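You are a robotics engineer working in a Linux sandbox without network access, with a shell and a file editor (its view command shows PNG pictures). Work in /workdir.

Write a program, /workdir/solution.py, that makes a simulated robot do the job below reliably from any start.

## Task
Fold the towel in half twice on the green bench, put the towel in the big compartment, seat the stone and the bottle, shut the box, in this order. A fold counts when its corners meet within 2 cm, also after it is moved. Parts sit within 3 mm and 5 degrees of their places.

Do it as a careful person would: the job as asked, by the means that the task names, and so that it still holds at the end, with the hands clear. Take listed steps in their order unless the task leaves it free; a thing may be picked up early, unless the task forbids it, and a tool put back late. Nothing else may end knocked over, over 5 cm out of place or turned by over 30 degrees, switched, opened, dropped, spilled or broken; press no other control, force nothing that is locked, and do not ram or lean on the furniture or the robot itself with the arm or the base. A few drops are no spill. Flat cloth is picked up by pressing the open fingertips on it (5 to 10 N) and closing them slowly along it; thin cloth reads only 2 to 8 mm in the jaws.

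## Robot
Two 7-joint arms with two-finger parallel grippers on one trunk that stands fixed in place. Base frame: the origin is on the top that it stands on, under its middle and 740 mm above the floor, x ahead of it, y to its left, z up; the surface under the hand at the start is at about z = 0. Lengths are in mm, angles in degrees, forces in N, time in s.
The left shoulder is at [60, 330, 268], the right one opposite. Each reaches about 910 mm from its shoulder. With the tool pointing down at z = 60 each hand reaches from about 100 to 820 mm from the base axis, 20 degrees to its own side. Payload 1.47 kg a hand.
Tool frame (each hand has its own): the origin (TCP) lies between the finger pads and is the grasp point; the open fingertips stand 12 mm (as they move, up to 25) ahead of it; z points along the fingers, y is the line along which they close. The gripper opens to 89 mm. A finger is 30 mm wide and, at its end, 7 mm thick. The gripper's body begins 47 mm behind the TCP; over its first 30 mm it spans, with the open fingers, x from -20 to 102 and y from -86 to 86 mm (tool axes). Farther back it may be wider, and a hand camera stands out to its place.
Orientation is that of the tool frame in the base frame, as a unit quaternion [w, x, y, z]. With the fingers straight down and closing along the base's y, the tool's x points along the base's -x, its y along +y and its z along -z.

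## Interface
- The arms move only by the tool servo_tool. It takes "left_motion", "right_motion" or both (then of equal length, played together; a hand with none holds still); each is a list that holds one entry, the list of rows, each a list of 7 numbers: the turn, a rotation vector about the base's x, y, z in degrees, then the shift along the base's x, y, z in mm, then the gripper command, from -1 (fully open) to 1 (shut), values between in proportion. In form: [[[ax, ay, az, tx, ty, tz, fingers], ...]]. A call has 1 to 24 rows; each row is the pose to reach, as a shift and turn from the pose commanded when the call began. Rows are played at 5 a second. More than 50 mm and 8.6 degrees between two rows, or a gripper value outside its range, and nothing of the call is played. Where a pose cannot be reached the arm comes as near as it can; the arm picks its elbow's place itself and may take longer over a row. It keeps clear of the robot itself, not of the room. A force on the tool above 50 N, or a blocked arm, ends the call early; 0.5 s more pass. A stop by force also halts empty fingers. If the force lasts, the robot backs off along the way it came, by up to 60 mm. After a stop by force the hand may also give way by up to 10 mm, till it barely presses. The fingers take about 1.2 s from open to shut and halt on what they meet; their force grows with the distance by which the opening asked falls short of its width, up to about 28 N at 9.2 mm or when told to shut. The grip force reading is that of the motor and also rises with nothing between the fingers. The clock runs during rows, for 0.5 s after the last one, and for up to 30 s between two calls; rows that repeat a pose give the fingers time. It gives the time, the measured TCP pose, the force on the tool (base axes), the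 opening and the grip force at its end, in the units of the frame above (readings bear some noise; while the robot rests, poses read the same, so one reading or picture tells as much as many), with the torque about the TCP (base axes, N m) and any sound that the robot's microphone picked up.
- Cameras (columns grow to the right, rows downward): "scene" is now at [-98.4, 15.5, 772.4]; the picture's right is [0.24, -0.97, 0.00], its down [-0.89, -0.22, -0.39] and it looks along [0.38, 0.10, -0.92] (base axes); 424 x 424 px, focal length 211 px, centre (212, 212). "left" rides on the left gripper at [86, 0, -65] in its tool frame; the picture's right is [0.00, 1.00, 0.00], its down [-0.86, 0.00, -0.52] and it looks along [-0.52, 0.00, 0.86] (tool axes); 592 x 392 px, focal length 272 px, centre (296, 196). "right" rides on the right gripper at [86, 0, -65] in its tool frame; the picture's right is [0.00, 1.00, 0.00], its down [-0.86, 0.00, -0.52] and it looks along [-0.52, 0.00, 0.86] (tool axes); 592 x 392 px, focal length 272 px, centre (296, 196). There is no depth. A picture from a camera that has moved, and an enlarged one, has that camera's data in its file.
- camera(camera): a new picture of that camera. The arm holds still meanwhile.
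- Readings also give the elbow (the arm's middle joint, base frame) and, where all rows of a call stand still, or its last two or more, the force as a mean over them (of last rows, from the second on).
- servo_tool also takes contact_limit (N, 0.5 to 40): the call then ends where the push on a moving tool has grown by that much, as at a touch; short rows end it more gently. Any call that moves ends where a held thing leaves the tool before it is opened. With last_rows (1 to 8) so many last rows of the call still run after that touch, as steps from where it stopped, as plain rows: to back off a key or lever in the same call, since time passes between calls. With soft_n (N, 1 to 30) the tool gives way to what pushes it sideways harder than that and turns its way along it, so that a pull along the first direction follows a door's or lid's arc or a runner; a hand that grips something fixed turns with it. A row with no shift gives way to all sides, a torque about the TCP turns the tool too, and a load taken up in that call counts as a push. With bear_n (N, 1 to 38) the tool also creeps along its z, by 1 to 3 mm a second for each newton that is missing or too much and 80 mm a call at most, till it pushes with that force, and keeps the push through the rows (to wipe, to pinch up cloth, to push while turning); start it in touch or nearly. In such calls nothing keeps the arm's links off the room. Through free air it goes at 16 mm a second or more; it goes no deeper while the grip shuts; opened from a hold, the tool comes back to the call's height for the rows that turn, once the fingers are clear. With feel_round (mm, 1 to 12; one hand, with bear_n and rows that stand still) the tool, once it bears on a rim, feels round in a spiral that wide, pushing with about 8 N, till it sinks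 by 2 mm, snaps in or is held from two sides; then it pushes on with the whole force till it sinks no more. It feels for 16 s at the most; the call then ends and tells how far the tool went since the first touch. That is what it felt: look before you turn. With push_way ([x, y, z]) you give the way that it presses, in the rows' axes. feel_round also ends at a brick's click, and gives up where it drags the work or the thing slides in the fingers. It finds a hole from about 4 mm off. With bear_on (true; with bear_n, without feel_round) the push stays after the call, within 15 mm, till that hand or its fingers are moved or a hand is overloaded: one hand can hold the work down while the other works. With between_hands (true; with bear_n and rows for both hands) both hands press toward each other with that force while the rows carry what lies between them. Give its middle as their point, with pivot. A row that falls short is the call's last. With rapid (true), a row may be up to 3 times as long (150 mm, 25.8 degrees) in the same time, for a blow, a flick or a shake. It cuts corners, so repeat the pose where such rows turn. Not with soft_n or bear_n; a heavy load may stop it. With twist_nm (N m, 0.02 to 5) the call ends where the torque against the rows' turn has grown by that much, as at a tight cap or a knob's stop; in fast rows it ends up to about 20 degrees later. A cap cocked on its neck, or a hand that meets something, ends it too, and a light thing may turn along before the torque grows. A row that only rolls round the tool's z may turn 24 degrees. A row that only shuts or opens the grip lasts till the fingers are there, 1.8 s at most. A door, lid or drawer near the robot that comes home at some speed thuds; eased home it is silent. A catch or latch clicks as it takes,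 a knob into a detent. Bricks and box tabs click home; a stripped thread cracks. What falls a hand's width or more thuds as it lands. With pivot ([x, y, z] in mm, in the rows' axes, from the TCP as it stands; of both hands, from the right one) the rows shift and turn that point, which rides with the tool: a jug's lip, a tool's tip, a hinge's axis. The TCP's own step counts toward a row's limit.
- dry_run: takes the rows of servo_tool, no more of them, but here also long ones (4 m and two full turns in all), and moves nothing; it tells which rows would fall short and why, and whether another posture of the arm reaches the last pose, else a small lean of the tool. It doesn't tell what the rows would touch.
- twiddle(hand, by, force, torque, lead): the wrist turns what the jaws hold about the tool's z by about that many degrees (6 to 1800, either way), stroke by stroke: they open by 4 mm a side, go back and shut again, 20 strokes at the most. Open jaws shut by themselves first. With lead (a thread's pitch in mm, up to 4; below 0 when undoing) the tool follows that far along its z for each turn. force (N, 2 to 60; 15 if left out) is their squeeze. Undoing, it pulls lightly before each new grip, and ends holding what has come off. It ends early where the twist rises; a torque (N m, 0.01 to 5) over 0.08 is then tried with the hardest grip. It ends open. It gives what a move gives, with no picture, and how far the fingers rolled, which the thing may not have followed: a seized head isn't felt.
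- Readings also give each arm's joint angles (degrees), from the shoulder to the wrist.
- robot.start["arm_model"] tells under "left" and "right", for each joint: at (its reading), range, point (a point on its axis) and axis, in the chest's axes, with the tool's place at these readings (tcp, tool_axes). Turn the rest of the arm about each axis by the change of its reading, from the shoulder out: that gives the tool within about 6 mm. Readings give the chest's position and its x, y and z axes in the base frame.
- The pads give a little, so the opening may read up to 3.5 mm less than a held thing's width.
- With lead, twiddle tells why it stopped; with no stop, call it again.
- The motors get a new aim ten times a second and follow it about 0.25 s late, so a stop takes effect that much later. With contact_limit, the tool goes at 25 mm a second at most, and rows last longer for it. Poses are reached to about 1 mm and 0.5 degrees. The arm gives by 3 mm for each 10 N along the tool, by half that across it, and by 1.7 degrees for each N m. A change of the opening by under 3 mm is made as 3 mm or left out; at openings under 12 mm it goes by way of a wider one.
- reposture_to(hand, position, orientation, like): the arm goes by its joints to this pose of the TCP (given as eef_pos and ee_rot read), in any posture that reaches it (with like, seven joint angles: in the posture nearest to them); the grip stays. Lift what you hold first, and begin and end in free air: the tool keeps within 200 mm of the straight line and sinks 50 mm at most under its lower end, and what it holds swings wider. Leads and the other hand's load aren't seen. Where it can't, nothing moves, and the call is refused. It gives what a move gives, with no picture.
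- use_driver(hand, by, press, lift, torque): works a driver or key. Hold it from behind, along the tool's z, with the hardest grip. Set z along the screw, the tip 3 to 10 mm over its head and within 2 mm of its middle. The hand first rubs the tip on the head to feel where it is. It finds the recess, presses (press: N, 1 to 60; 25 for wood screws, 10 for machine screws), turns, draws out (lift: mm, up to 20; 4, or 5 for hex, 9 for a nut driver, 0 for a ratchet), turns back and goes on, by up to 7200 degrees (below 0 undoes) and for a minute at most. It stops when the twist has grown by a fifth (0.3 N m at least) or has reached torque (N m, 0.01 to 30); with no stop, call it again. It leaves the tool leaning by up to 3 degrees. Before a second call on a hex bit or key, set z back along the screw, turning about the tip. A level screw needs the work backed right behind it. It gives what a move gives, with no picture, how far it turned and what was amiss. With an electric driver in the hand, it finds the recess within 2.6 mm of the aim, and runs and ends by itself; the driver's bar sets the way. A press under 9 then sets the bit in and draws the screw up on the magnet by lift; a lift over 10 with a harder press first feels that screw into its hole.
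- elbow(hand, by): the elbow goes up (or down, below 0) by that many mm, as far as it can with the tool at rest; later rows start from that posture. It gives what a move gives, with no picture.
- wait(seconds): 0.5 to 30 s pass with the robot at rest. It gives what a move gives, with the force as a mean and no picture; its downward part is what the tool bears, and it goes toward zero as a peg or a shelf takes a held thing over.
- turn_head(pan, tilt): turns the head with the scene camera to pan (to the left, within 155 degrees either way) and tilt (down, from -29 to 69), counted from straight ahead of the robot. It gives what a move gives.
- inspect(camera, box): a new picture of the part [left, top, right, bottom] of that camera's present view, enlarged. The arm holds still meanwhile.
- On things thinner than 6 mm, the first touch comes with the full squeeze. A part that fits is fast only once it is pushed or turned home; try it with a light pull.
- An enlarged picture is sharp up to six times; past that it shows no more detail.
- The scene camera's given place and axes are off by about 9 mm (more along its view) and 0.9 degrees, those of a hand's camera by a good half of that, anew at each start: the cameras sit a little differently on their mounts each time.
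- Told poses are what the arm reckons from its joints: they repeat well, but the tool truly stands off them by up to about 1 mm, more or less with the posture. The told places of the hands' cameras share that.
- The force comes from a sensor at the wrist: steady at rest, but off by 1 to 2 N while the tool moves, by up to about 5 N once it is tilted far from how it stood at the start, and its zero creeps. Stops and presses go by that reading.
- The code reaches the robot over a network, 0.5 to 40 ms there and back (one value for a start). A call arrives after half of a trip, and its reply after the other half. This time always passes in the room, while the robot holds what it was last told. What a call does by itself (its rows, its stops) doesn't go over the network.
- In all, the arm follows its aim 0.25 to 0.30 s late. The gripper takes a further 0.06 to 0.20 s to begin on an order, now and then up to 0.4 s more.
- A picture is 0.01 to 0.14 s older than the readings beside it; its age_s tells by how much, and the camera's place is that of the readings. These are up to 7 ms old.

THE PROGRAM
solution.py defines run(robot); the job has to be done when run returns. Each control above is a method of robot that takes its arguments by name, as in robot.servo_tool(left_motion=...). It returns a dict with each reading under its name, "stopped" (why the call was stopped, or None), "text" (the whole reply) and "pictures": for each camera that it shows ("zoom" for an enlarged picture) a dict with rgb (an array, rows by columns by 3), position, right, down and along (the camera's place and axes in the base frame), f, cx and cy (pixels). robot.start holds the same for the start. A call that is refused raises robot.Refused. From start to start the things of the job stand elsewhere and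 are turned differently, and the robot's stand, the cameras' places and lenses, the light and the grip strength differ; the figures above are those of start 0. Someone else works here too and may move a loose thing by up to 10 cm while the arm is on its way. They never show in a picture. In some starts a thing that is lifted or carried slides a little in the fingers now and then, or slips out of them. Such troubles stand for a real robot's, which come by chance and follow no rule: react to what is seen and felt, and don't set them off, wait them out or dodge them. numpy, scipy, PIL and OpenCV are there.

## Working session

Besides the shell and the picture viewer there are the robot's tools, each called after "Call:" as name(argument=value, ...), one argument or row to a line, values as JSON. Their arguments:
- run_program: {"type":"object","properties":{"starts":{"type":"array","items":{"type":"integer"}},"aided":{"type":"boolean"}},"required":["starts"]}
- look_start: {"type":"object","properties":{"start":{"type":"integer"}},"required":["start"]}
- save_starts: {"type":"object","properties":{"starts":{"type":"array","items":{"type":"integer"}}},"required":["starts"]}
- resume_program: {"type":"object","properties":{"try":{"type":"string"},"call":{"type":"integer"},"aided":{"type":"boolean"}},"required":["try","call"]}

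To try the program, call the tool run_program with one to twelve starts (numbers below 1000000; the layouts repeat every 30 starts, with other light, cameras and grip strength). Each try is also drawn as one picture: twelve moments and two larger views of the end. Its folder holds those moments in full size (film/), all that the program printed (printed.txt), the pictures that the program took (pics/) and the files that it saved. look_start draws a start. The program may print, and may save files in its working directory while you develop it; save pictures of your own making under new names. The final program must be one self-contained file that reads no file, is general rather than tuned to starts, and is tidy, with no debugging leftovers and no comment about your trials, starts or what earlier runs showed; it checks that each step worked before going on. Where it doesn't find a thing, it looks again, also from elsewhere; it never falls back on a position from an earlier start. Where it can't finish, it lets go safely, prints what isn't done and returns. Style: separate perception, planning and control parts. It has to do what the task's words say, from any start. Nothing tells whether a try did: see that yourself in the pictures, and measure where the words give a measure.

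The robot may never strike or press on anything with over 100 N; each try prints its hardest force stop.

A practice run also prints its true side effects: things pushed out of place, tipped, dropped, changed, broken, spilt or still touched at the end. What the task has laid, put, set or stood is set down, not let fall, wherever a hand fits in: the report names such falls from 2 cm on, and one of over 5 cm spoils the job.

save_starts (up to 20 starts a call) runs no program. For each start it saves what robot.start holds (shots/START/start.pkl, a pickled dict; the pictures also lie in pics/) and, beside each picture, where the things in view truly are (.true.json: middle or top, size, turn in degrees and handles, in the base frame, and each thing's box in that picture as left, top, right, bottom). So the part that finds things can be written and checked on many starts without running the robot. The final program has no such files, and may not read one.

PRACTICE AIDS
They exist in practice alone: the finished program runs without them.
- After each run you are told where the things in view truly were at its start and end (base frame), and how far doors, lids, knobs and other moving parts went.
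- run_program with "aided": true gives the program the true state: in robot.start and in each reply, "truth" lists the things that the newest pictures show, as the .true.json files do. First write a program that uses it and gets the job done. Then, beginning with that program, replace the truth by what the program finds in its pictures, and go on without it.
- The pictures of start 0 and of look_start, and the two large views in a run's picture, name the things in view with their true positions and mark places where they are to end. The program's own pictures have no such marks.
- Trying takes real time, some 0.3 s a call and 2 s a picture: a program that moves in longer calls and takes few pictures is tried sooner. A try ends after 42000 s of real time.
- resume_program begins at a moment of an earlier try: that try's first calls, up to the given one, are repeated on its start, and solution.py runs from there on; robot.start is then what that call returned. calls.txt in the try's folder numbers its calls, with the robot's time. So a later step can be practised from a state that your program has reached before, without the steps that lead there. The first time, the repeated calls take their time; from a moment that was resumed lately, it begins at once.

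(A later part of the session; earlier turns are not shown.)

```bash
cd /workdir && cat src/g_strokes.py
```

```text
# ======================================================================================
# Planning: handling the towel
#
# Every step with the towel is a stroke. A pinch takes it up by a hem near a corner. In the
# air the other hand takes that corner by its faces, and the first one runs down the hem to
# the next corner. Held so, the towel is halved at a station on the bench. The second fold,
# the flip, bites one end and lays it on the other, and the stow takes all four tips to the
# box. A spread draws the towel out when no corner lies free; a shift slides it under pressed
# fingertips. The frame of a bite faces the way the jaws close, into the cloth. A jaw's state
# is its frame, then its height and its tilt.
# ======================================================================================

BITE_DEPTH, CORNER_ROOM = 15.0, 70.0
PINCH_ROOM, PINCH_INSET, FLAP_LENGTH, CORNER_DEPTH = 50.0, 3.0, 30.0, 20.0
HALF_SIDE = TOWEL_SIDE / 2
BERTH = {"stone": 50.0, "bottle": 80.0, "lid": 12.0}
TILTS = (0.0, 20.0, -20.0, 40.0, -40.0)
TWIST, BANK, FLAP_SLANT = 90.0, 40.0, 23.0


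@dataclass(frozen=True)
class Jaw:
    """A hand at the towel with its camera to the left (side 1) or right (-1), and from there turned backwards by `twist`."""
    hand: str
    side: int
    twist: float = 0.0

    def pose(self, state, opening=3.0):
        axes = tool_axes(state[..., 2] - 90 * self.side, 0.0, self.side * state[..., 4]) @ turn(2, -self.side * self.twist)
        return Pose(at_height(state[..., :2], state[..., 3]) - tip_length(opening) * axes[..., 2], axes)


@dataclass(frozen=True)
class Rub:
    """How the fingertips go from a `first` to a `last` opening while they press on the cloth.

    The jaw goes ahead by the part `drift` of that change, and its rear finger stands lower by `heel`.
    `trim` is a tilt that makes up for how the hand is off level.
    """
    first: float
    last: float
    drift: float
    heel: float
    force: float
    trim: float = 0.0

    @property
    def openings(self):
        return np.r_[[self.first] * 3, np.linspace(self.first, self.last, 11), self.last]

    def state(self, frames, opening, height=4.0):
        tilt = self.trim + np.degrees(np.arctan2(self.heel, max(opening + 7, 15)))
        return np.array([(*frame, height, tilt) for frame in placed(frames, self.drift * abs(opening - self.first))])


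BITES = {"spread": Rub(42.0, 0.0, 0.2, 1.2, 8.0), "pinch": Rub(42.0, 0.0, 0.2, 0.3, 8.0),
         "flip": Rub(55.0, 0.0, 0.35, 2.0, 8.0), "stow": Rub(70.0, 0.0, 0.35, 3.0, 8.0), "shift": Rub(88.0, 88.0, 0.0, 0.0, 8.0)}
WIPE, PAT = Rub(14.0, 88.0, 0.5, 6.0, 4.0), Rub(0.0, 0.0, 0.0, 0.0, 3.0)


@dataclass(frozen=True)
class Stroke:
    """`kind` is "pinch", "halve", "flip", "stow", "spread" or "shift".

    The jaws hold at `offsets` to the left of the station, or for a pinch to the left of the hem.
    """
    kind: str
    offsets: tuple
    width: float
    length: float = TOWEL_SIDE

    @property
    def side(self):
        return 1 if sum(self.offsets) >= 0 else -1

    @property
    def way(self):
        """(along, height) of the jaws at the station, and for a flip their tilt."""
        if self.kind == "spread":
            return (self.length, 400.0), (self.length - 215.0, 115.0), (0.0, 7.0)
        if self.kind == "halve":
            return (-40.0, 380.0), (-25.0, 295.0), (225.0, 115.0), (160.0, 120.0), (100.0, 98.0), (45.0, 45.0), (15.0, 8.0)
        if self.kind == "flip":
            angles = np.linspace(0, np.pi, 21)
            return tuple(zip(34 + (self.length - 69) * (1 - np.cos(angles)) / 2, 8 + 4 * angles + 100 * np.sin(angles) ** 1.4,
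                             np.interp(angles, (1.25, 2.35), (0.0, -35.0))))
        return (55.0, 280.0), (65.0, 200.0), (20.0, 150.0), (-40.0, 80.0), (-60.0, 16.0)

    @property
    def lifts(self):
        """(along, aside, height) by which a bite is lifted for the towel to hang."""
        if self.kind == "pinch":
            return (20.0, 30.0 * self.side, 130.0), (50.0, 70.0 * self.side, 250.0), (60.0, 80.0 * self.side, 400.0)
        return ((84.0, 0.0, 266.0),) if self.kind == "stow" else ((20.0, 0.0, 160.0), (45.0, 0.0, 300.0))

    @property
    def release(self):
        """How wide the jaws open and how far they go back meanwhile, so that a finger on the cloth stays in place."""
        return {"flip": (50.0, 0.0), "stow": (30.0, 0.0), "halve": (16.0, 0.0)}.get(self.kind, (58.0, 29.0))

    @property
    def sheet(self):
        """The part of the bench that the cloth sweeps, in the station's frame."""
        first, last = (-25.0, self.length - 10) if self.kind == "spread" else (-25.0, 185.0)
        return Rect(np.array([(first + last) / 2, 0.0]), 0.0, (last - first, self.width))

    @property
    def stances(self):
        return [(Jaw(hand, side),) for hand in HANDS for side in (1, -1)]

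    def state(self, station, along, height, tilt=0.0):
        return np.array([(*placed(station, along, offset), height, tilt) for offset in self.offsets])

    def middle(self, station):
        """Where the middle of the towel comes to lie."""
        if self.kind == "flip":
            return placed(station, 0.75 * self.length, *self.offsets)[:2]
        return placed(station, 0.0 if self.kind == "stow" else self.sheet.centre[0])[:2]

    def tips(self, station):
        """Frames at which the towel's free corners come to lie, facing into the cloth."""
        if self.kind == "spread":
            return [placed(station, self.length + 30, 0.0, 180.0)]
        if self.kind == "halve":
            return [placed(station, 0.0, end * HALF_SIDE, -45 * end) for end in (1, -1)]
        return [placed(station, self.length, 0.0, 135 * self.side) if self.kind == "flip" else placed(station, -102.0)]

    def next_holds(self, frames):
        """The holds that the towel may offer once this stroke has laid it at these stations."""
        if self.kind == "halve":
            return [flipping_hold(placed(frames, 0.0, end * HALF_SIDE, -90 * end), end) for end in (1, -1)]
        return [stowing_hold(*self.tips(frames))] if self.kind == "flip" else pinching_holds(placed(frames, self.length - 30, 0.0, 180.0))


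@dataclass
class Hold:
    """The frames of the bites for a stroke, a cost for how little it promises and, for a flip, its station."""
    stroke: Stroke
    bites: list
    cost: float = 0.0
    station: np.ndarray = None

    def moved(self, origin, goals):
        return replace(self, bites=[moved(bite, origin, goals) for bite in self.bites],
                       station=None if self.station is None else moved(self.station, origin, goals))


HALVE, SPREAD = Stroke("halve", (129.0, -129.0), TOWEL_SIDE), Stroke("spread", (0.0,), HALF_SIDE, 325.0)
STOW, SHIFT = Stroke("stow", (0.0,), HALF_SIDE), Stroke("shift", (0.0,), TOWEL_SIDE)


@dataclass
class Meeting:
    """The hands in the air: the `holder` takes a corner and holds it at `top`, the `runner` runs down the hem.

    The runner offers the corner with the pinched hem on top, so that it stands out from the fingertips as a flap,
    and banked, so that the rest of the hem falls clear of it. The flap is on the far side if `flap` is 1, else
    on the robot's; `roll` is the turn of the wrist that brings the hem on top, `swing` that of both hands about the vertical.
    """
    top: np.ndarray
    runner: str
    flap: int
    roll: float
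    swing: float

    @classmethod
    def after(cls, pinch, jaw, top, swing):
        return cls(np.array(top), jaw.hand, -pinch.side * SIDES[jaw.hand], -180.0 * (pinch.side == jaw.side), swing)

    @property
    def holder(self):
        return other(self.runner)

    def pose(self, hand, out, down, lean, roll=0.0, swing=0.0):
        """A hand with its fingertips out to its own side and down from the top, and its wrist leaning to that side."""
        bearing = 90 * SIDES[hand] + swing
        axes = tool_axes(bearing, lean) @ turn(2, SIDES[hand] * roll)
        return Pose(self.top + at_height(out * direction(bearing), -down) - tip_length(3.0) * axes[:, 2], axes)

    def offering(self, out, lean=85.0):
        return self.pose(self.runner, out, 20.0, lean, self.roll + self.flap * BANK, self.swing)

    def taking(self, away):
        """The holder with its pads on the corner of the flap, or `away` from it."""
        axes = self.offering(0.0).axes @ turn(2, self.roll) @ turn(0, 180 + SIDES[self.runner] * self.flap * FLAP_SLANT)
        return Pose(self.top - 20 * UP - (FLAP_LENGTH - CORNER_DEPTH + away + tip_length(3.0)) * axes[:, 2], axes)

    def holding(self):
        return self.pose(self.holder, 0.0, 0.0, 20.0)

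    def running(self, out, down):
        return self.pose(self.runner, out, down, 80.0)

    def margin(self, room):
        poses = {self.runner: (self.offering(0.0, 25.0), self.offering(0.0), self.offering(90.0), self.running(130.0, 45.0), self.running(70.0, 260.0)),
                 self.holder: (self.taking(90.0), self.taking(0.0), self.holding())}
        postures = {hand: np.array([upright_posture(hand, pose) for pose in poses[hand]]) for hand in HANDS}
        return np.min([(room_gap(hand, joints, room.walls), 3 * joint_slack(joints), reach_slack(joints)) for hand in HANDS for joints in postures[hand]])

    def hangs(self):
        """The stances, states and postures in which the hands can hold the hem level once they have both of its corners."""
        for hands, facing in ((HANDS, 0.0), (HANDS[::-1], 180.0)):
            stance = tuple(Jaw(hand, side, TWIST * (hand == self.holder)) for hand, side in zip(hands, (-1, 1)))
            state = HALVE.state(np.r_[self.top[:2], facing], 0.0, 400.0)
            starts = {self.holder: self.holding(), self.runner: self.running(30.0, 270.0)}
            joints = {jaw.hand: follow(jaw.hand, upright_posture(jaw.hand, starts[jaw.hand]), straight(starts[jaw.hand], jaw.pose(own)))[-1]
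                      for jaw, own in zip(stance, state)}
            if min(map(joint_slack, joints.values())) > 8:
                yield stance, state, joints


def pinching_holds(tip, spread=90.0):
    """The holds on the two hems of a corner. The frame `tip` faces between them; `spread` is the angle that they make."""
    return [Hold(Stroke("pinch", (way * PINCH_INSET,), 0.0), [placed(placed(tip, 0.0, 0.0, -way * spread / 2), PINCH_ROOM, way * PINCH_INSET)])
            for way in (1, -1)]


def flipping_hold(station, side, length=TOWEL_SIDE):
    """`station` faces from one pair of tips of the halved towel to the other, with the cloth on its left (side 1) or right."""
    offset = side * HALF_SIDE / 2
    return Hold(Stroke("flip", (offset,), HALF_SIDE, length), [placed(station, BITE_DEPTH, offset)], station=station)


def stowing_hold(tips):
    """`tips` faces from the four tips of the folded towel to its middle."""
    return Hold(STOW, [placed(tips, 21.0)])


def plucking_holds(points, cost=0.0):
    """Holds on the top layer alone, by which the towel falls open however it is folded."""
    return [Hold(SPREAD, [np.r_[point, facing]], cost) for point in points for facing in range(0, 360, 45)]


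def unfolding_holds(towel):
    """The holds that take a rumpled towel up by a corner, or else lay a corner free. A stroke costs about 40."""
    def bite(index):
        return placed(np.r_[towel.at(index), towel.inward(index)], BITE_DEPTH)

    def hem(index):
        """How likely the outline is an edge of the cloth's own there."""
        return towel.thinness(bite(index)) * (0.3 + 0.7 * towel.free.take(index, mode="wrap"))

    holds = [Hold(SPREAD, [bite(index)], 130 - 25 * hem(index)) for index in range(0, len(towel.outline), 30)]
    holds += plucking_holds([point for point in towel.prism.lattice(40) if towel.depth_inside(point) > 25], 160.0)
    for corner in towel.corners:
        tip = np.sqrt(corner.merit) * towel.thinness(placed(corner.frame, 26.0))
        for hold in pinching_holds(corner.frame, corner.spread):
            way = hold.stroke.side
            flat = hem(corner.index + 35 * way) * np.sqrt(hem(corner.index + 60 * way)) * min(towel.smooth_run(corner.index, way) / 75, 1.0)
            holds.append(replace(hold, cost=170 * (1 - np.sqrt(tip * flat))))
            holds.append(Hold(SPREAD, [bite(corner.index + int(way * CORNER_ROOM))], 130 - 15 * (tip + hem(corner.index + int(way * CORNER_ROOM)))))
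    return holds


def folded_holds(towel, stroke, station):
    """The next holds on a towel that a stroke has folded at a station; none if its outline is not that of the fold."""
    middle = np.r_[towel.prism.centre, station[2] + wrap(towel.prism.yaw - station[2], 90.0)]
    size = np.ptp(np.percentile(towel.seen_from(middle), (8, 92), axis=0), axis=0)
    excess = size - (HALF_SIDE, stroke.width)
    note("folded?", excess, towel.area / size.prod())
    if (excess > 22).any() or (excess < -22).any() or not 0.9 < towel.area / size.prod() < 1.06:
        return []
    if stroke.kind == "flip":
        return [stowing_hold(towel.square_corner(placed(middle, size[0] / 2, -stroke.side * size[1] / 2, 135 * stroke.side)))]
    tips = {end: towel.square_corner(placed(middle, -size[0] / 2, end * size[1] / 2, -45 * end))[:2] for end in (1, -1)}
    holds = [flipping_hold(np.r_[tips[end], heading(tips[-end] - tips[end])], end, norm(tips[1] - tips[-1])) for end in tips]
    return [replace(hold, bites=[placed(bite, towel.edge_ahead(bite, 15.0) + BITE_DEPTH) for bite in hold.bites]) for hold in holds]


def arm_margin(hand, joints, room, opening):
    """How far a working arm is from its limits and from the room."""
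    tool = arm_chain(hand, joints)[2]
    prisms = [prism for prism in (*room.prisms.values(), *FEET[:2], *FEET[4:]) if (tool.point[..., 2] < prism.height + 100).any()]
    points = gripper_points(opening)
    from_shoulder = (norm(arm_spheres(hand, joints) - SHOULDER[other(hand)]) - SPHERE_RADII).min(-1)
    return np.min([3 * (joint_slack(joints) - 3), reach_slack(joints) - 3, room_gap(hand, joints, room.walls) - 13,
                   3 * things_gap(tool, points, prisms), things_gap(tool, points, FEET[2:4]) - 21,
                   np.nan_to_num(from_shoulder - 148), 2 * np.nan_to_num(80 - np.abs(joints[..., 4]))], axis=0)


def pair_margin(joints):
    """How far the working arms are from each other, or the one from the resting other."""
    gap = arms_gap({**{hand: resting_posture(hand) for hand in HANDS}, **joints})
    return 5 * (gap - 4) if len(joints) == 2 else 2 * (gap - 33)


def poise(stance, frames, height, tilts, room, opening=3.0):
    """Tilts each jaw at its frames so as to give its arm most room. Returns the states, the margins and the windings.

    A winding counts the full turns by which a wrist differs from its jaw's facing; it cannot change on the way.
    """
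    frames = np.array(frames)
    states = np.concatenate([frames, np.broadcast_to([height, 0.0], frames.shape[:2] + (2,))], -1)
    joints, margins = np.full(frames.shape[:2] + (7,), np.nan), np.full(frames.shape[:2], -99.0)
< truncated lines 297-364 >
...f.stroke.sheet.corners()], direction(np.arange(0, 360, 45))
        if self.stroke.kind == "flip":
            spots.append(self.stance[0].pose(self.lay[-1][0]).outward(gripper_points(FULL_OPENING))[:42, :2])
        elif self.stroke is SHIFT:
            spots += [moved(at_height(point, 0.0), self.carry[0][0, :3], glide(self.carry + self.lay, 40.0)[:, 0, :3])[:, :2]
                      for point in towel.outline[::20]]
        elif self.stroke is SPREAD:
            spots += [self.carry[-2][0, :2] + 45 * ring, sheet]
        elif self.stroke is HALVE:
            spots = [sheet]
        elif self.meeting:
            spots.append(self.meeting.top[:2] + 40 * ring)
        hull = cv2.convexHull(np.concatenate(spots).astype(np.float32))[:, 0]
        normals = -left_of(unit(np.roll(hull, -1, 0) - hull))
        gaps = (points @ normals.T - (hull * normals).sum(1)).max(-1)
        return np.minimum(gaps, self.sequel.sweeps(towel, points)) if self.sequel else gaps


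def halving_states(course, station, grips):
    """The jaws' states on the way of a halving, for fingertips that hold at (depth, inset) from their corners."""
    states = []
    for key, planned, slope in zip(HALVE.way, [course.carry[-1], *course.lay], (90, 90, 135, 95, 55, 25, 0)):
        keys = [key + (depth - 12.0) * direction(-slope) for depth, _ in grips]
        states.append(np.array([(*placed(station, along, side * (HALF_SIDE - 2 - inset)), height, own[4])
                                for (along, height), (_, inset), side, own in zip(keys, grips, (1, -1), planned)]))
    return states


class StrokePlanner:
    """Finds for a hold the hands and the station from which the later strokes can be made too."""

    SHIFTING, IN_THE_WAY = 16.0, {"stone": 5.0, "bottle": 5.0, "lid": 8.0}

    def __init__(self, room, box):
        room = room.without("towel", *SEATS)
        self.box, self.room = box, room.with_open_box()
        self.grid = Grid(room.bench.centre, np.ptp(room.bench.corners(), axis=0) / 2 + 60, 8.0)
        self.clearance = room.clearance(self.grid.points)
        self.frames, self.stations, self.meetings = {}, {}, {}

    def _meeting(self, pinch, jaw):
        """Where the hands meet after a pinch: with room for the arms, and over a clear part of the bench."""
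        if (pinch, jaw) not in self.meetings:
            meetings = [Meeting.after(pinch, jaw, (x, y, 480.0), swing)
                        for x, y, swing in itertools.product((350, 385, 420), range(-120, 121, 60), (0.0, 14.0, -14.0))]
            self.meetings[pinch, jaw] = min(meetings, key=lambda meeting: tightness(meeting.margin(self.room) / 1.5)
                                            - min(self.room.clearance(meeting.top[:2]), 120) / 60)
        return self.meetings[pinch, jaw]

    @staticmethod
    def _sheets(stroke, frames):
        return np.stack([placed(frames, *point)[..., :2] for point in stroke.sheet.lattice(50)], -2)

    def _free_frames(self, stroke):
        """The stations at which the cloth has room, how much, and the cost of the strokes that would follow."""
        if stroke is STOW:
            centre = self.box.pose.outward(at_height(COMPARTMENT.centre, 0.0))
            return np.array([(*centre[:2], self.box.yaw + turned) for turned in range(45, 360, 90)]), np.full(4, 99.0), np.zeros(4)
        frames = np.array(list(itertools.product(range(0, 680, 22), range(-506, 507, 22), range(0, 360, 15))), float)
        middles = placed(frames, stroke.sheet.centre[0])[:, :2]
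        frames = frames[np.max([norm(middles - SHOULDER[hand][:2]) for hand in HANDS], axis=0) < 760]
        margins = self.grid.read(self.clearance, self._sheets(stroke, frames), -99.0).min(1)
        free = np.flatnonzero(margins > 0)
        free = free[np.linspace(0, len(free) - 1, min(len(free), 2500)).astype(int)]
        onward = np.array([self._costs(hold) for hold in stroke.next_holds(frames[free])])
        onward = np.minimum(onward - onward.min(initial=999.0), 2 * self.SHIFTING)
        return frames[free], margins[free], onward.min(0)

    def _workable(self, stroke, stance):
        """The stations at which a stance can make a stroke, their costs and the hands' difference in winding."""
        if stroke not in self.frames:
            self.frames[stroke] = self._free_frames(stroke)
        if (stroke, stance) not in self.stations:
            (frames, margins, onward), first = self.frames[stroke], None
            for key in ((stroke.way[-1][0] - stroke.release[1], 45.0), *stroke.way[::-1]):
                _, margin, winding = self._poise_at(stroke, stance, frames, key)
                first = winding if first is None else first
                keep = (margin > 0) & (winding == first).all(0)
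                frames, margins, onward, first = frames[keep], np.minimum(margins, margin)[keep], onward[keep], first[:, keep]
            self.stations[stroke, stance] = frames, tightness(margins) + onward, first[0] - first[-1]
        return self.stations[stroke, stance]

    def _poise_at(self, stroke, stance, frames, key):
        along, height = key
        tilts, opening = (TILTS, 3.0) if height > 50 else (TILTS[:3 if stroke.kind == "spread" else 1], 30.0)
        return poise(stance, [placed(frames, along, offset) for offset in stroke.offsets], height, tilts, self.room, opening)

    def _passing(self, stance, keys):
        """What it costs a hand to pass one (frames, height, tilt, opening) after another."""
        _, margins, turns = zip(*(poise(stance, [frames], height, [tilt], self.room, opening) for frames, height, tilt, opening in keys))
        return tightness(np.min(margins, axis=0) * (np.ptp(turns, axis=0)[0] == 0))

    def _taking(self, hold, stance):
        """For holds with arrays of frames: the jaws' first states, and what it costs a stance to make the stroke."""
        stroke = hold.stroke
        bitten, margin, winding = poise(stance, hold.bites, 0.0, TILTS[:1], self.room, BITES[stroke.kind].first + 6)
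        if stroke.kind == "flip":
            keys = [(BITE_DEPTH, 0.0, 0.0, 60.0), (stroke.length - 25, 0.0, 0.0, 70.0)] + [(*key, 30.0) for key in stroke.way[10::5]]
            return [bitten], self._passing(stance, [(placed(hold.station, along, *stroke.offsets), *rest) for along, *rest in keys])
        states = [bitten]
        for *place, height in stroke.lifts:
            lifted, good = bitten.copy(), margin > 0
            lifted[:, good], high, high_winding = poise(stance, [placed(hold.bites[0][good], *place)], height, TILTS, self.room)
            margin[good] = np.where((high_winding == winding[:, good]).all(0), np.minimum(margin[good], high), 0.0)
            states.append(lifted)
        laying = 0.0 if stroke.kind == "pinch" else self._workable(stroke, stance)[1].min(initial=np.inf)
        return states, tightness(margin) + laying

    def _costs(self, hold):
        """For holds with arrays of frames: the cost of the stroke in the best stance, and after a flip that of stowing."""
        costs = np.min([self._taking(hold, stance)[1] for stance in hold.stroke.stances], axis=0)
        if hold.stroke.kind == "flip":
            costs += np.minimum(self._costs(*hold.stroke.next_holds(hold.station)), 3 * self.SHIFTING)
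        return costs

    def onward(self, stroke, stance, carry, joints, loose, dread=1.0):
        """The best course for jaws that start from these postures and first pass the states `carry`, or None.

        `dread` weighs the cost of having loose things in the way.
        """
        frames, costs, twists = self._workable(stroke, stance)
        winding, sheets = windings(stance, carry[0], [joints[jaw.hand] for jaw in stance]), self._sheets(stroke, frames)
        costs = np.where(twists == winding[0] - winding[-1], costs + norm(frames[:, :2] - carry[0][0, :2]) / 150, np.inf)
        for name, prism in loose.items():
            costs += dread * self.IN_THE_WAY[name] * (prism.distance(sheets).min(-1, initial=999) < BERTH[name])
        for _ in range(12):
            if not np.isfinite(costs).any():
                break
            best = costs.argmin()
            keys = [self._poise_at(stroke, stance, frames[best:best + 1], key) for key in stroke.way]
            unwind = 360.0 * (keys[0][2][0, 0] - winding[0])
            lay = [states[:, 0] + [0, 0, unwind, 0, 0] for states, _, _ in keys]
            middle = glide([carry[-1], lay[0]], 10.0)
            middle = middle[len(middle) // 2]
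            middle[:, 3] = lay[0][:, 3]
            leaving = np.c_[placed(lay[-1], -stroke.release[1]), lay[-1][:, 3:] + [60.0, 0]]
            for pull in (0.0, 0.3, 0.6):
                via = middle + np.r_[pull * ((420.0, 0.0) - middle[:, :2].mean(0)), 0, 0, 0]
                if way_margin(stance, joints, [*carry, via, *lay, leaving], self.room) > 0:
                    return Course(stroke, stance, frames[best] + [0, 0, unwind], [*carry, via, lay[0]], lay[1:], costs[best])
            costs[(norm(frames[:, :2] - frames[best, :2]) < 40) & (np.abs(wrap(frames[:, 2] - frames[best, 2])) < 20)] = np.inf
        return None

    def halving(self, meeting, loose):
        """The best course on from a meeting of the hands, or None."""
        courses = [self.onward(HALVE, stance, [state], joints, loose) for stance, state, joints in meeting.hangs()]
        return min(filter(None, courses), key=lambda course: course.cost, default=None)

    def _course(self, hold, stance, carry, loose):
        joints = postures_at(stance, carry[0])
        if hold.stroke.kind == "pinch":
            meeting = self._meeting(hold.stroke, *stance)
            sequel = way_margin(stance, joints, carry, self.room) > 0 and self.halving(meeting, loose)
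            return sequel and Course(hold.stroke, stance, sequel.station, carry, [], sequel.cost, meeting, sequel)
        if hold.stroke.kind != "flip":
            return self.onward(hold.stroke, stance, carry, joints, loose)
        states = carry + [hold.stroke.state(hold.station, *key) for key in hold.stroke.way]
        if way_margin(stance, joints, states[::3] + states[-1:], self.room) > 0:
            return Course(hold.stroke, stance, hold.station, states[:17], states[17:], 0.0)
        return None

    def _shifts(self, hold, towel):
        """Courses that slide the towel to where a hold can be taken with room to spare."""
        start = np.r_[towel.prism.centre, hold.bites[0][2]]
        steps = np.array(list(itertools.product(range(-360, 361, 30), range(-360, 361, 30), range(-180, 181, 18))), float)
        rim = at_height(towel.outline[::30], 0.0)
        first, midway, last = (-np.min([self.grid.read(self.clearance, moved(point, start, start + part * steps), -99.0) for point in rim], axis=0)
                               for part in (0.0, 0.5, 1.0))
        allowed = 30.0 if hold.stroke.kind in ("spread", "pinch") else -5.0
        keep = (midway < np.maximum(1.5 * allowed, first + 5)) & (last < allowed) & (norm(steps) > 40)
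        steps, costs = steps[keep], (norm(steps[:, :2]) / 40 + np.abs(steps[:, 2]) / 12 + 0.2 * (midway.clip(0) + (last + 10).clip(0)))[keep]
        for slip in ((0, 0, 0), (18, 18, 12), (-18, -18, 12), (18, -18, -12), (-18, 18, -12)):
            costs = costs + self._costs(hold.moved(start, start + steps + slip)).clip(max=90.0 if any(slip) else np.inf) / 5
            keep = np.argsort(costs)[:min(np.isfinite(costs).sum(), 600)]
            steps, costs = steps[keep], costs[keep]
        for stance, turned in itertools.product(SHIFT.stances, (0.0, 45.0, -45.0)) if len(steps) else ():
            totals = costs + abs(turned) / 10 + self._passing(stance, [(start + part * steps + [0, 0, turned], 0.0, 0.0, FULL_OPENING) for part in (0, 0.5, 1)])
            states = [np.r_[start + part * steps[totals.argmin()] + [0, 0, turned], 0.0, 0.0][None] for part in (0, 1)]
            if np.isfinite(totals.min()) and way_margin(stance, postures_at(stance, states[0]), states, self.room, FULL_OPENING) > 0:
                yield Course(SHIFT, stance, states[1][0, :3], states[:1], states[1:], hold.cost + totals.min())

    def courses(self, holds, towel, loose, shifts_made):
        """Courses for these holds or towards them, the most promising first. `loose` has the things that can be put aside."""
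        options = []
        for stroke in {hold.stroke for hold in holds}:
            group = [hold for hold in holds if hold.stroke == stroke]
            joined = Hold(stroke, list(np.swapaxes([hold.bites for hold in group], 0, 1)), station=np.array([hold.station for hold in group]))
            takings = [self._taking(joined, stance) for stance in stroke.stances]
            later = np.nan_to_num(self._costs(joined)) - np.nan_to_num(np.min([costs for _, costs in takings], axis=0))
            for stance, (carry, costs) in zip(stroke.stances, takings):
                options += [(group[index].cost + costs[index] + later[index], group[index], stance, [states[:, index] for states in carry])
                            for index in np.flatnonzero(np.isfinite(costs))]
        shifting = self.SHIFTING * (1 + shifts_made)
        options += [(hold.cost + shifting + 15, hold, None, None) for hold in sorted(holds, key=lambda hold: hold.cost)[:4]]
        while options:
            options.sort(key=lambda option: -option[0])
            cost, hold, stance, carry = options.pop()
            if hold is None:
                yield carry
            elif stance is None:
                options += [(course.cost + shifting, None, None, course) for course in self._shifts(hold, towel)]
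            elif course := self._course(hold, stance, carry, loose):
                yield replace(course, cost=cost)


def plan_approach(course, room):
    """The posture just over the bite, or None if the arm cannot get there."""
    (jaw,), opening = course.stance, BITES[course.stroke.kind].first
    joints, idle = upright_posture(jaw.hand, jaw.pose(course.carry[0][0] + [0, 0, 0, 85.0, 0])), resting_posture(other(jaw.hand))
    refused = any(arm == jaw.hand and np.abs(joints - posture).max() < 2 for arm, posture in room.refused)
    if refused or min(arm_margin(jaw.hand, joints, room, opening), pair_margin({jaw.hand: joints})) <= 0:
        return None
    route = find_route(jaw.hand, resting_posture(jaw.hand), joints, lambda trial: posture_gap(jaw.hand, trial, room, idle, opening), room)
    return joints if route else None


def plan_parking(thing, course, towel, room):
    """A carry that takes a thing out of a course's way, and as far as can be out of the reach that the hands share."""
    def cost_of(points):
        shared = np.max([norm(points - SHOULDER[hand][:2]) for hand in HANDS], axis=0).min(1)
        return 0.3 * (850 - shared).clip(0) + 3 * (BERTH[thing.name] + 25 - course.sweeps(towel, points).min(1)).clip(0)

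    carries = (plan_carry(thing, goals, costs, room) for goals, costs in free_poses(thing, room, cost_of))
    return next((carry for carry in carries if carry), None)
```

```bash
cd /workdir && cat src/h_control.py
```

```text
# ======================================================================================
# Control
# ======================================================================================

class Arms:
    """Moves the arms and keeps the last readings and the commanded poses."""

    ROWS_PER_CALL = 21

    def __init__(self, robot):
        self.robot = robot
        self.reply = robot.start
        self.aim = {hand: self.pose(hand) for hand in HANDS}
        self.opening = {hand: min(self.width(hand) + 0.1, FULL_OPENING) for hand in HANDS}
        self.refused = []

    def pose(self, hand):
        w, x, y, z = self.reply[f"{hand}_ee_rot"]
        return Pose(np.array(self.reply[f"{hand}_eef_pos"], float), Rotation.from_quat([x, y, z, w]).as_matrix())

    def joints(self, hand):
        return np.array(self.reply[f"{hand}_joint angles"], float) * JOINT_SIGNS[hand]

    def width(self, hand):
        return float(self.reply[f"{hand}_grip_width"])

    def holds_cloth(self, hand):
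        return self.opening[hand] < 1 and self.width(hand) > 0.8

    def force(self, hand):
        return np.array(self.reply[f"{hand}_wrist_force"], float)

    def load(self, hand):
        """The force on the tool and the moment about its origin, in N and N mm."""
        return np.array([self.reply[f"{hand}_wrist_force"], self.reply[f"{hand}_moment"]], float) * [[1], [1000]]

    def _rows(self, hand, poses, openings):
        """The rows for these poses; a hand that has fallen behind catches up over several of them."""
        aim, last, rows = self.aim[hand], self.aim[hand], []
        for pose, opening in zip(poses, openings):
            shift, swing = pose.point - last.point, turn_vector(pose.axes @ last.axes.T)
            part = 1 / max(1.0, norm(shift) / 49.0, norm(swing) / 8.5)
            last = Pose(last.point + part * shift, turn_matrix(part * swing) @ last.axes)
            rows.append([*turn_vector(last.axes @ aim.axes.T), *(last.point - aim.point), np.clip(1 - 2 * opening / FULL_OPENING, -1, 1)])
        return [np.array(rows).tolist()]

    def play(self, paths, openings=None, lenient=False, **options):
        """Plays a list of poses for each given hand. Returns whether a touch that was asked for ended it.

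        With `lenient` the hands go on when something leaves their fingers or they fall a little short of a pose.
        """
        count = max(len(path) for path in paths.values())
        paths = {hand: list(path) + [path[-1]] * (count - len(path)) for hand, path in paths.items()}
        grips = {hand: np.broadcast_to((openings or self.opening)[hand], count) for hand in paths}
        first = 0
        while first < count:
            part = slice(first, min(first + self.ROWS_PER_CALL, count))
            motions = {f"{hand}_motion": self._rows(hand, paths[hand][part], grips[hand][part]) for hand in paths}
            try:
                self.reply = self.robot.servo_tool(**motions, **options)
            except self.robot.Refused as refusal:
                raise Trouble(f"a move was refused: {refusal}")
            stopped = self.reply["stopped"] or ""
            hitch = re.search(r"row (\d+).*left the tool", stopped) if stopped else re.search(r"out of reach.*?row (\d+)", self.reply["text"])
            first = min(first + max(int(hitch[1]), 1), part.stop) if hitch else part.stop
            for hand in paths:
                self.opening[hand] = float(grips[hand][first - 1])
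                lost = stopped or hitch or "bear_n" in options or "soft_n" in options
                self.aim[hand] = self.pose(hand) if lost else paths[hand][first - 1]
            if "as much as was asked" in stopped or "feel_round" in options:
                return True
            near = all(norm(self.pose(hand).point - paths[hand][first - 1].point) < (80 if stopped else 30) for hand in paths)
            if (stopped or hitch) and not (lenient and hitch and near):
                raise Trouble(stopped or "out of reach")
        return False

    def move(self, goals, step=45.0, settle=0, **options):
        """Takes the given hands on straight ways to their goals, all arriving together."""
        count = max(len(straight(self.aim[hand], goal, step)) for hand, goal in goals.items())
        return self.play({hand: straight(self.aim[hand], goal, count=count) + [goal] * settle
                          for hand, goal in goals.items()}, **options)

    def shift(self, hand, shift, **options):
        return self.move({hand: self.aim[hand].shifted(shift)}, **options)

    def settle(self, hand, goal):
        """Moves to `goal` and takes up what the arm falls short of it."""
        self.move({hand: goal}, settle=1)
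        pose = self.pose(hand)
        self.move({hand: Pose(2 * goal.point - pose.point, goal.axes @ pose.axes.T @ goal.axes)}, settle=1)

    def grip(self, openings, rows=1):
        ramps = {hand: np.linspace(self.opening[hand], opening, rows + 1)[1:] for hand, opening in openings.items()}
        self.play({hand: [self.aim[hand]] * rows for hand in openings}, ramps, lenient=True)

    def open(self, hand):
        if self.opening[hand] < FULL_OPENING - 0.5:
            self.grip({hand: FULL_OPENING})

    def reposture(self, hand, joints):
        pose = arm_chain(hand, joints)[2]
        x, y, z, w = Rotation.from_matrix(pose.axes).as_quat()
        try:
            self.reply = self.robot.reposture_to(hand=hand, position=pose.point.tolist(), orientation=[w, x, y, z],
                                                 like=(joints * JOINT_SIGNS[hand]).tolist())
        except self.robot.Refused as refusal:
            self.refused.append((hand, joints))
            raise Trouble(f"a posture was refused: {refusal}")
        arrived = norm(self.pose(hand).point - pose.point) < 4.0
        self.aim[hand] = pose if arrived else self.pose(hand)
        if self.reply["stopped"] or not arrived:
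            raise Trouble(self.reply["stopped"] or "the arm did not reach its posture")

    def wait(self, seconds):
        self.reply = self.robot.wait(seconds=seconds)


class Eyes:
    """Takes the pictures and learns how the cameras sit on their mounts."""

    def __init__(self, arms):
        self.arms = arms
        self.mounts = {name: [] for name in (*HANDS, "scene")}
        self.last = {}

    def _view(self, name, picture):
        mount = np.median(self.mounts[name], axis=0) if self.mounts[name] else np.zeros(6)
        return View(picture, mount, self.last[name].bench_tint if name in self.last else None)

    def look(self, name):
        view = self._view(name, self.arms.robot.camera(camera=name)["pictures"][name])
        if name in HANDS and self.arms.width(name) > FULL_OPENING - 1 and len(self.mounts[name]) < 7:
            mount = hand_camera_mount(view, self.arms.pose(name), self.arms.width(name))
            if mount is not None:
                self.mounts[name].append(mount)
                view = view.mounted(np.median(self.mounts[name], axis=0))
        self.last[name] = view
        return view

    def turn_head(self, pan, tilt):
        self.arms.reply = self.arms.robot.turn_head(pan=float(pan), tilt=tilt)
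        return self.look("scene")

    def enlarge(self, name, points):
        """A new picture of that part of a camera's last view in which these points lie."""
        whole = self.last[name]
        pixels, size = whole.project(points), np.array(whole.rgb.shape[1::-1])
        sides = size * min((np.ptp(pixels, axis=0) / size).max(), 1.0)
        first = ((pixels.min(0) + pixels.max(0) - sides) / 2).clip(0, size - sides)
        box = [int(value) for value in (*first, *(first + sides))]
        return self._view(name, self.arms.robot.inspect(camera=name, box=box)["pictures"]["zoom"])


class Workplace:
    """Keeps what is known about the bench and takes the hands safely about it."""

    def __init__(self, robot):
        self.arms = Arms(robot)
        self.eyes = Eyes(self.arms)
        self.bench = self.wall = self.towel = None
        self.things = {}

    @property
    def room(self):
        prisms = {name: thing.prism for name, thing in self.things.items()}
        if self.towel is not None:
            prisms["towel"] = self.towel.prism
        point, normal = self.wall
        return Room(self.bench, [(point + normal * (20.0 if self.eyes.mounts["scene"] else 50.0), normal)], prisms,
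                    self.arms.refused)

    def _route(self, hand, joints, load=None):
        arms = self.arms
        room = self.room.without(load.name) if load else self.room
        points = arms.pose(hand).inward(load.skin) if load else None

        def gap_of(postures):
            return posture_gap(hand, postures, room, arms.joints(other(hand)), arms.width(hand), points)

        route = find_route(hand, arms.joints(hand), joints, gap_of, room)
        if route is None:
            arms.refused.append((hand, joints))
            raise Trouble(f"no clear way for the {hand} arm")
        return route

    def go(self, hand, joints, load=None):
        if np.abs(joints - self.arms.joints(hand)).max() > 1.0:
            for posture in self._route(hand, joints, load):
                self.arms.reposture(hand, posture)

    @staticmethod
    def _posture(hand, pose):
        joints = upright_posture(hand, pose)
        if joint_slack(joints) < 0:
            raise Trouble(f"the {hand} arm cannot take that pose")
        return joints

    def travel(self, hand, pose, load=None):
        self.go(hand, self._posture(hand, pose), load)

    def steer(self, hand, pose):
        """Like `travel`, but slowly and with the tool led all along its way."""
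        route = [self.arms.joints(hand), *self._route(hand, self._posture(hand, pose))]
        way = np.concatenate([np.linspace(start, goal, int(norm(goal - start) / 7) + 2)[1:] for start, goal in zip(route, route[1:])])
        self.arms.play({hand: [arm_chain(hand, joints)[2] for joints in way] + [pose] * 2}, lenient=True)

    def rise(self, *hands):
        """Takes the hands up from the bench, round whatever part of the robot is over them."""
        for _ in range(3):
            low = {hand: self.arms.aim[hand].at(125.0) for hand in hands if self.arms.aim[hand].point[2] < 115.0}
            try:
                return low and self.arms.move(low)
            except Trouble:
                for hand in low:
                    self._give_way(hand)

    def rest(self, *hands):
        """Takes the hands out of the way; where one is in the other's way, it parts them first."""
        self.rise(*hands)
        order = sorted(hands, key=lambda hand: norm(self.arms.aim[hand].point - SHOULDER[hand]))
        for tries_left in range(5, -1, -1):
            try:
                for hand in order:
                    self.go(hand, resting_posture(hand))
                return
            except Trouble:
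                self.arms.refused[:] = [(arm, joints) for arm, joints in self.arms.refused if (joints != resting_posture(arm)).any()]
                if not tries_left:
                    raise
                self._give_way(hand)
                order = [other(hand), hand]

    def _give_way(self, hand):
        """Rights a hand and shifts it a little, the way that gives its arm the most room."""
        arms, aim = self.arms, self.arms.aim[hand]
        axes = turn_matrix(35 * np.cross(UP, aim.axes[:, 2])) @ aim.axes
        goals = [Pose(aim.point + 40 * unit(way), axes) for way in itertools.product((-1, 0, 1), (-1, 0, 1), (0, 1))]
        postures = np.array([follow(hand, arms.joints(hand), [goal])[0] for goal in goals])
        margins = np.minimum(arm_margin(hand, postures, self.room.without("towel").with_open_box(), arms.width(hand)),
                             arms_gap({hand: postures, other(hand): arms.joints(other(hand))}) - 33)
        with contextlib.suppress(Trouble):
            arms.move({hand: goals[margins.argmax()]}, step=15.0, lenient=True)

    def _aim_camera(self, target, distance, avoid=None):
        """Points a hand's camera at a target from well away from the point `avoid`. Returns the hand, or None."""
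        for hand in sorted(HANDS * 2, key=lambda hand: abs(norm(target - SHOULDER[hand]) - 480)):
            joints = looking_posture(hand, target, distance, self.room, self.arms.joints(hand), avoid)
            if joints is not None:
                self.rest(other(hand))
                self.rise(hand)
                with contextlib.suppress(Trouble):
                    self.go(hand, joints)
                    self.arms.open(hand)
                    return hand
        self.rest(*HANDS)
        self.overlook()
        return None

    def overlook(self):
        return self.eyes.turn_head(self.bench.centre[1] / 15 if self.bench else 0.0, 62.0)

    def look_at(self, target, distance=340.0, avoid=None):
        hand = self._aim_camera(target, distance, avoid)
        return self.eyes.look(hand) if hand else self.eyes.enlarge("scene", target + drum(200, 0, 40))

    def scan(self, points, distance):
        """Three enlarged pictures of some points from a row of places, and then one of all that is round them."""
        arms, target = self.arms, (points.min(0) + points.max(0)) / 2
        hand = self._aim_camera(target, distance) or self._aim_camera(target, 400.0)
        if hand is None:
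            raise Trouble("no hand gets a look at the towel")
        whole, start = self.eyes.look(hand), arms.aim[hand]
        shifts = np.linspace(-0.38, 0.38, 11)[:, None] * distance * start.axes[:, 1]
        ends = []
        for way in (shifts[5::-1], shifts[5:]):
            postures = follow(hand, arms.joints(hand), [start.shifted(shift) for shift in way])
            gaps = posture_gap(hand, postures, self.room, arms.joints(other(hand)))
            ends.append(way[np.cumprod(np.minimum(posture_margin(hand, postures, self.room), gaps - 10)[1:] > 0).sum()])
        views = []
        for shift in np.linspace(*ends, 3)[[0, 2, 1]]:
            arms.move({hand: start.shifted(shift)}, settle=2, lenient=True)
            views.append(self.eyes.enlarge(hand, points - shift))
        return views + [whole]

    def _note(self, views, names):
        """Notes where the views show the named things."""
        found = [find_thing(view, name, self.bench) for view in views for name in names]
        for thing, _ in sorted(found, key=lambda match: -match[1]):
            if thing and thing.name not in self.things and all(
                    known.prism.distance(thing.centre) > 0 for known in self.things.values()):
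                self.things[thing.name] = turn_insert_ahead(views, thing) if thing.name == "box" else thing

    def search(self, names, looks):
        """Looks for things anew: with the head, then with the hands wherever the bare bench has not been seen."""
        for name in names:
            self.things.pop(name, None)
        self.rest(*HANDS)
        self.overlook()
        views = overview = [self.eyes.enlarge("scene", at_height(self.bench.outward((along, 0.0)), 0.0) + drum(330, 0, 40))
                            for along in (-290.0, 0.0, 290.0)]
        unseen = replace(self.bench, size=np.subtract(self.bench.size, 60)).lattice(20)
        for looks_left in range(looks, -1, -1):
            self._note(views, [name for name in names if name not in self.things])
            for view in views:
                points = at_height(unseen, 0.0)
                unseen = unseen[(view.sample(view.material("bench"), view.project(points)) < 0.5) | (view.pixel_size(points) > 2.4)]
            hidden = unseen[self.room.without("towel").clearance(unseen) > 12]
            if set(names) <= set(self.things) or not len(hidden) or not looks_left:
                break
            near = norm(hidden[:, None] - hidden) < 130
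            spot = hidden[near[near.sum(1).argmax()]].mean(0)
            views = [self.look_at(at_height(spot, 0.0))]
            unseen = unseen[norm(unseen - spot) > 110]
        return overview

    def measure(self, name):
        """Looks at a thing from near by; searches the bench, the box and the lid if it is not where it was."""
        if name not in self.things or not self._look_round(self.things[name]):
            last = self.things.get(name)
            self.search([name], 10)
            guesses = [self.things[name]] if name in self.things else []
            guesses += [Thing(name, standing(prism.centre, last.yaw if last else 0.0))
                        for prism in self.room.without(name, "stone", "bottle").prisms.values()]
            if not any(self._look_round(guess) for guess in guesses):
                raise Trouble(f"the {name} was not found")
        return self.things[name]

    def _look_round(self, guess):
        """Looks for a thing near a guess, from two sides if need be. Returns whether it is found."""
        name, target = guess.name, at_height(guess.centre, 20.0)
        distance = 340.0 if name in ("box", "lid") else 270.0
        views = []
        for _ in range(2):
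            views.append(self.look_at(target, distance, views[0].pose.point if views else None))
            if self.recognise(views[-1], guess):
                return True
        thing = name != "box" and locate_roughly(views, name, guess.centre, guess.yaw)
        if thing:
            self.things[name] = thing
        return bool(thing)

    def recognise(self, view, guess):
        """Notes where a view shows a thing lying on the bare bench near a guess. Returns whether it does."""
        name = guess.name
        thing, support = fit_thing([view], name, (*guess.centre, guess.yaw), standing if guess.upright else lying)
        if support < 0.6 or not looks_right(view, thing):
            thing, _ = find_thing(view, name, disc(guess.centre, 250.0))
        others = self.room.without(name, "towel", "stone", "bottle").prisms.values() if name != "box" else ()
        if thing is None or any(prism.distance(thing.prism.lattice(20)).min() < -6 for prism in others):
            return False
        self.things[name] = turn_insert_ahead([view], thing) if name == "box" else thing
        return True

    def find_towel(self, near=None):
        """Looks at the towel till nearly all of its outline has been seen against the bench, and then scans it."""
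        if near is None:
            self.rest(*HANDS)
            near = Towel([self.overlook()], self.bench).prism.centre
        views = []
        for _ in range(3):
            views.append(self.look_at(at_height(near, 0.0), 500.0, views[-1].pose.point if views else None))
            self.towel = Towel(views, self.bench)
            if (~self.towel.free).sum() < 60:
                break
            near = (self.towel.prism.centre + self.towel.outline[~self.towel.free].mean(0)) / 2
        self._note(views, [name for name in SEATS if name not in self.things])
        rim = self.towel.outline + 25 * unit(self.towel.outline - self.towel.prism.centre)
        distance = np.clip(1.15 * norm(np.array(self.towel.prism.size)), 360.0, 500.0)
        self.towel = Towel(self.scan(at_height(rim, 5.0), distance) + views * (len(views) > 1), self.bench)
        return self.towel

    def _learn_mount(self, hand):
        """Shows a hand's camera its open fingers before one background after another."""
        self.arms.open(hand)
        for wrist in (0.0, 100.0, -100.0, 50.0, -50.0):
            if len(self.eyes.mounts[hand]) < 3:
                self.go(hand, np.r_[resting_posture(hand)[:6], wrist])
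                self.eyes.look(hand)
        self.rest(hand)

    def survey(self):
        self.bench, self.wall = find_bench(self.overlook())
        self.rest(*HANDS)
        for hand in HANDS:
            self._learn_mount(hand)
        self.bench, self.wall = find_bench(self.overlook())
        overview = self.search(["box", "lid"], 5)
        self.eyes.mounts["scene"] = [scene_camera_mount(overview, [self.measure("lid"), self.measure("box")])]
        self.eyes.last["scene"] = self.eyes.last["scene"].mounted(self.eyes.mounts["scene"][0])
        self.bench, self.wall = find_bench(self.eyes.last["scene"])
        self.search(["stone", "bottle"], 5)
```

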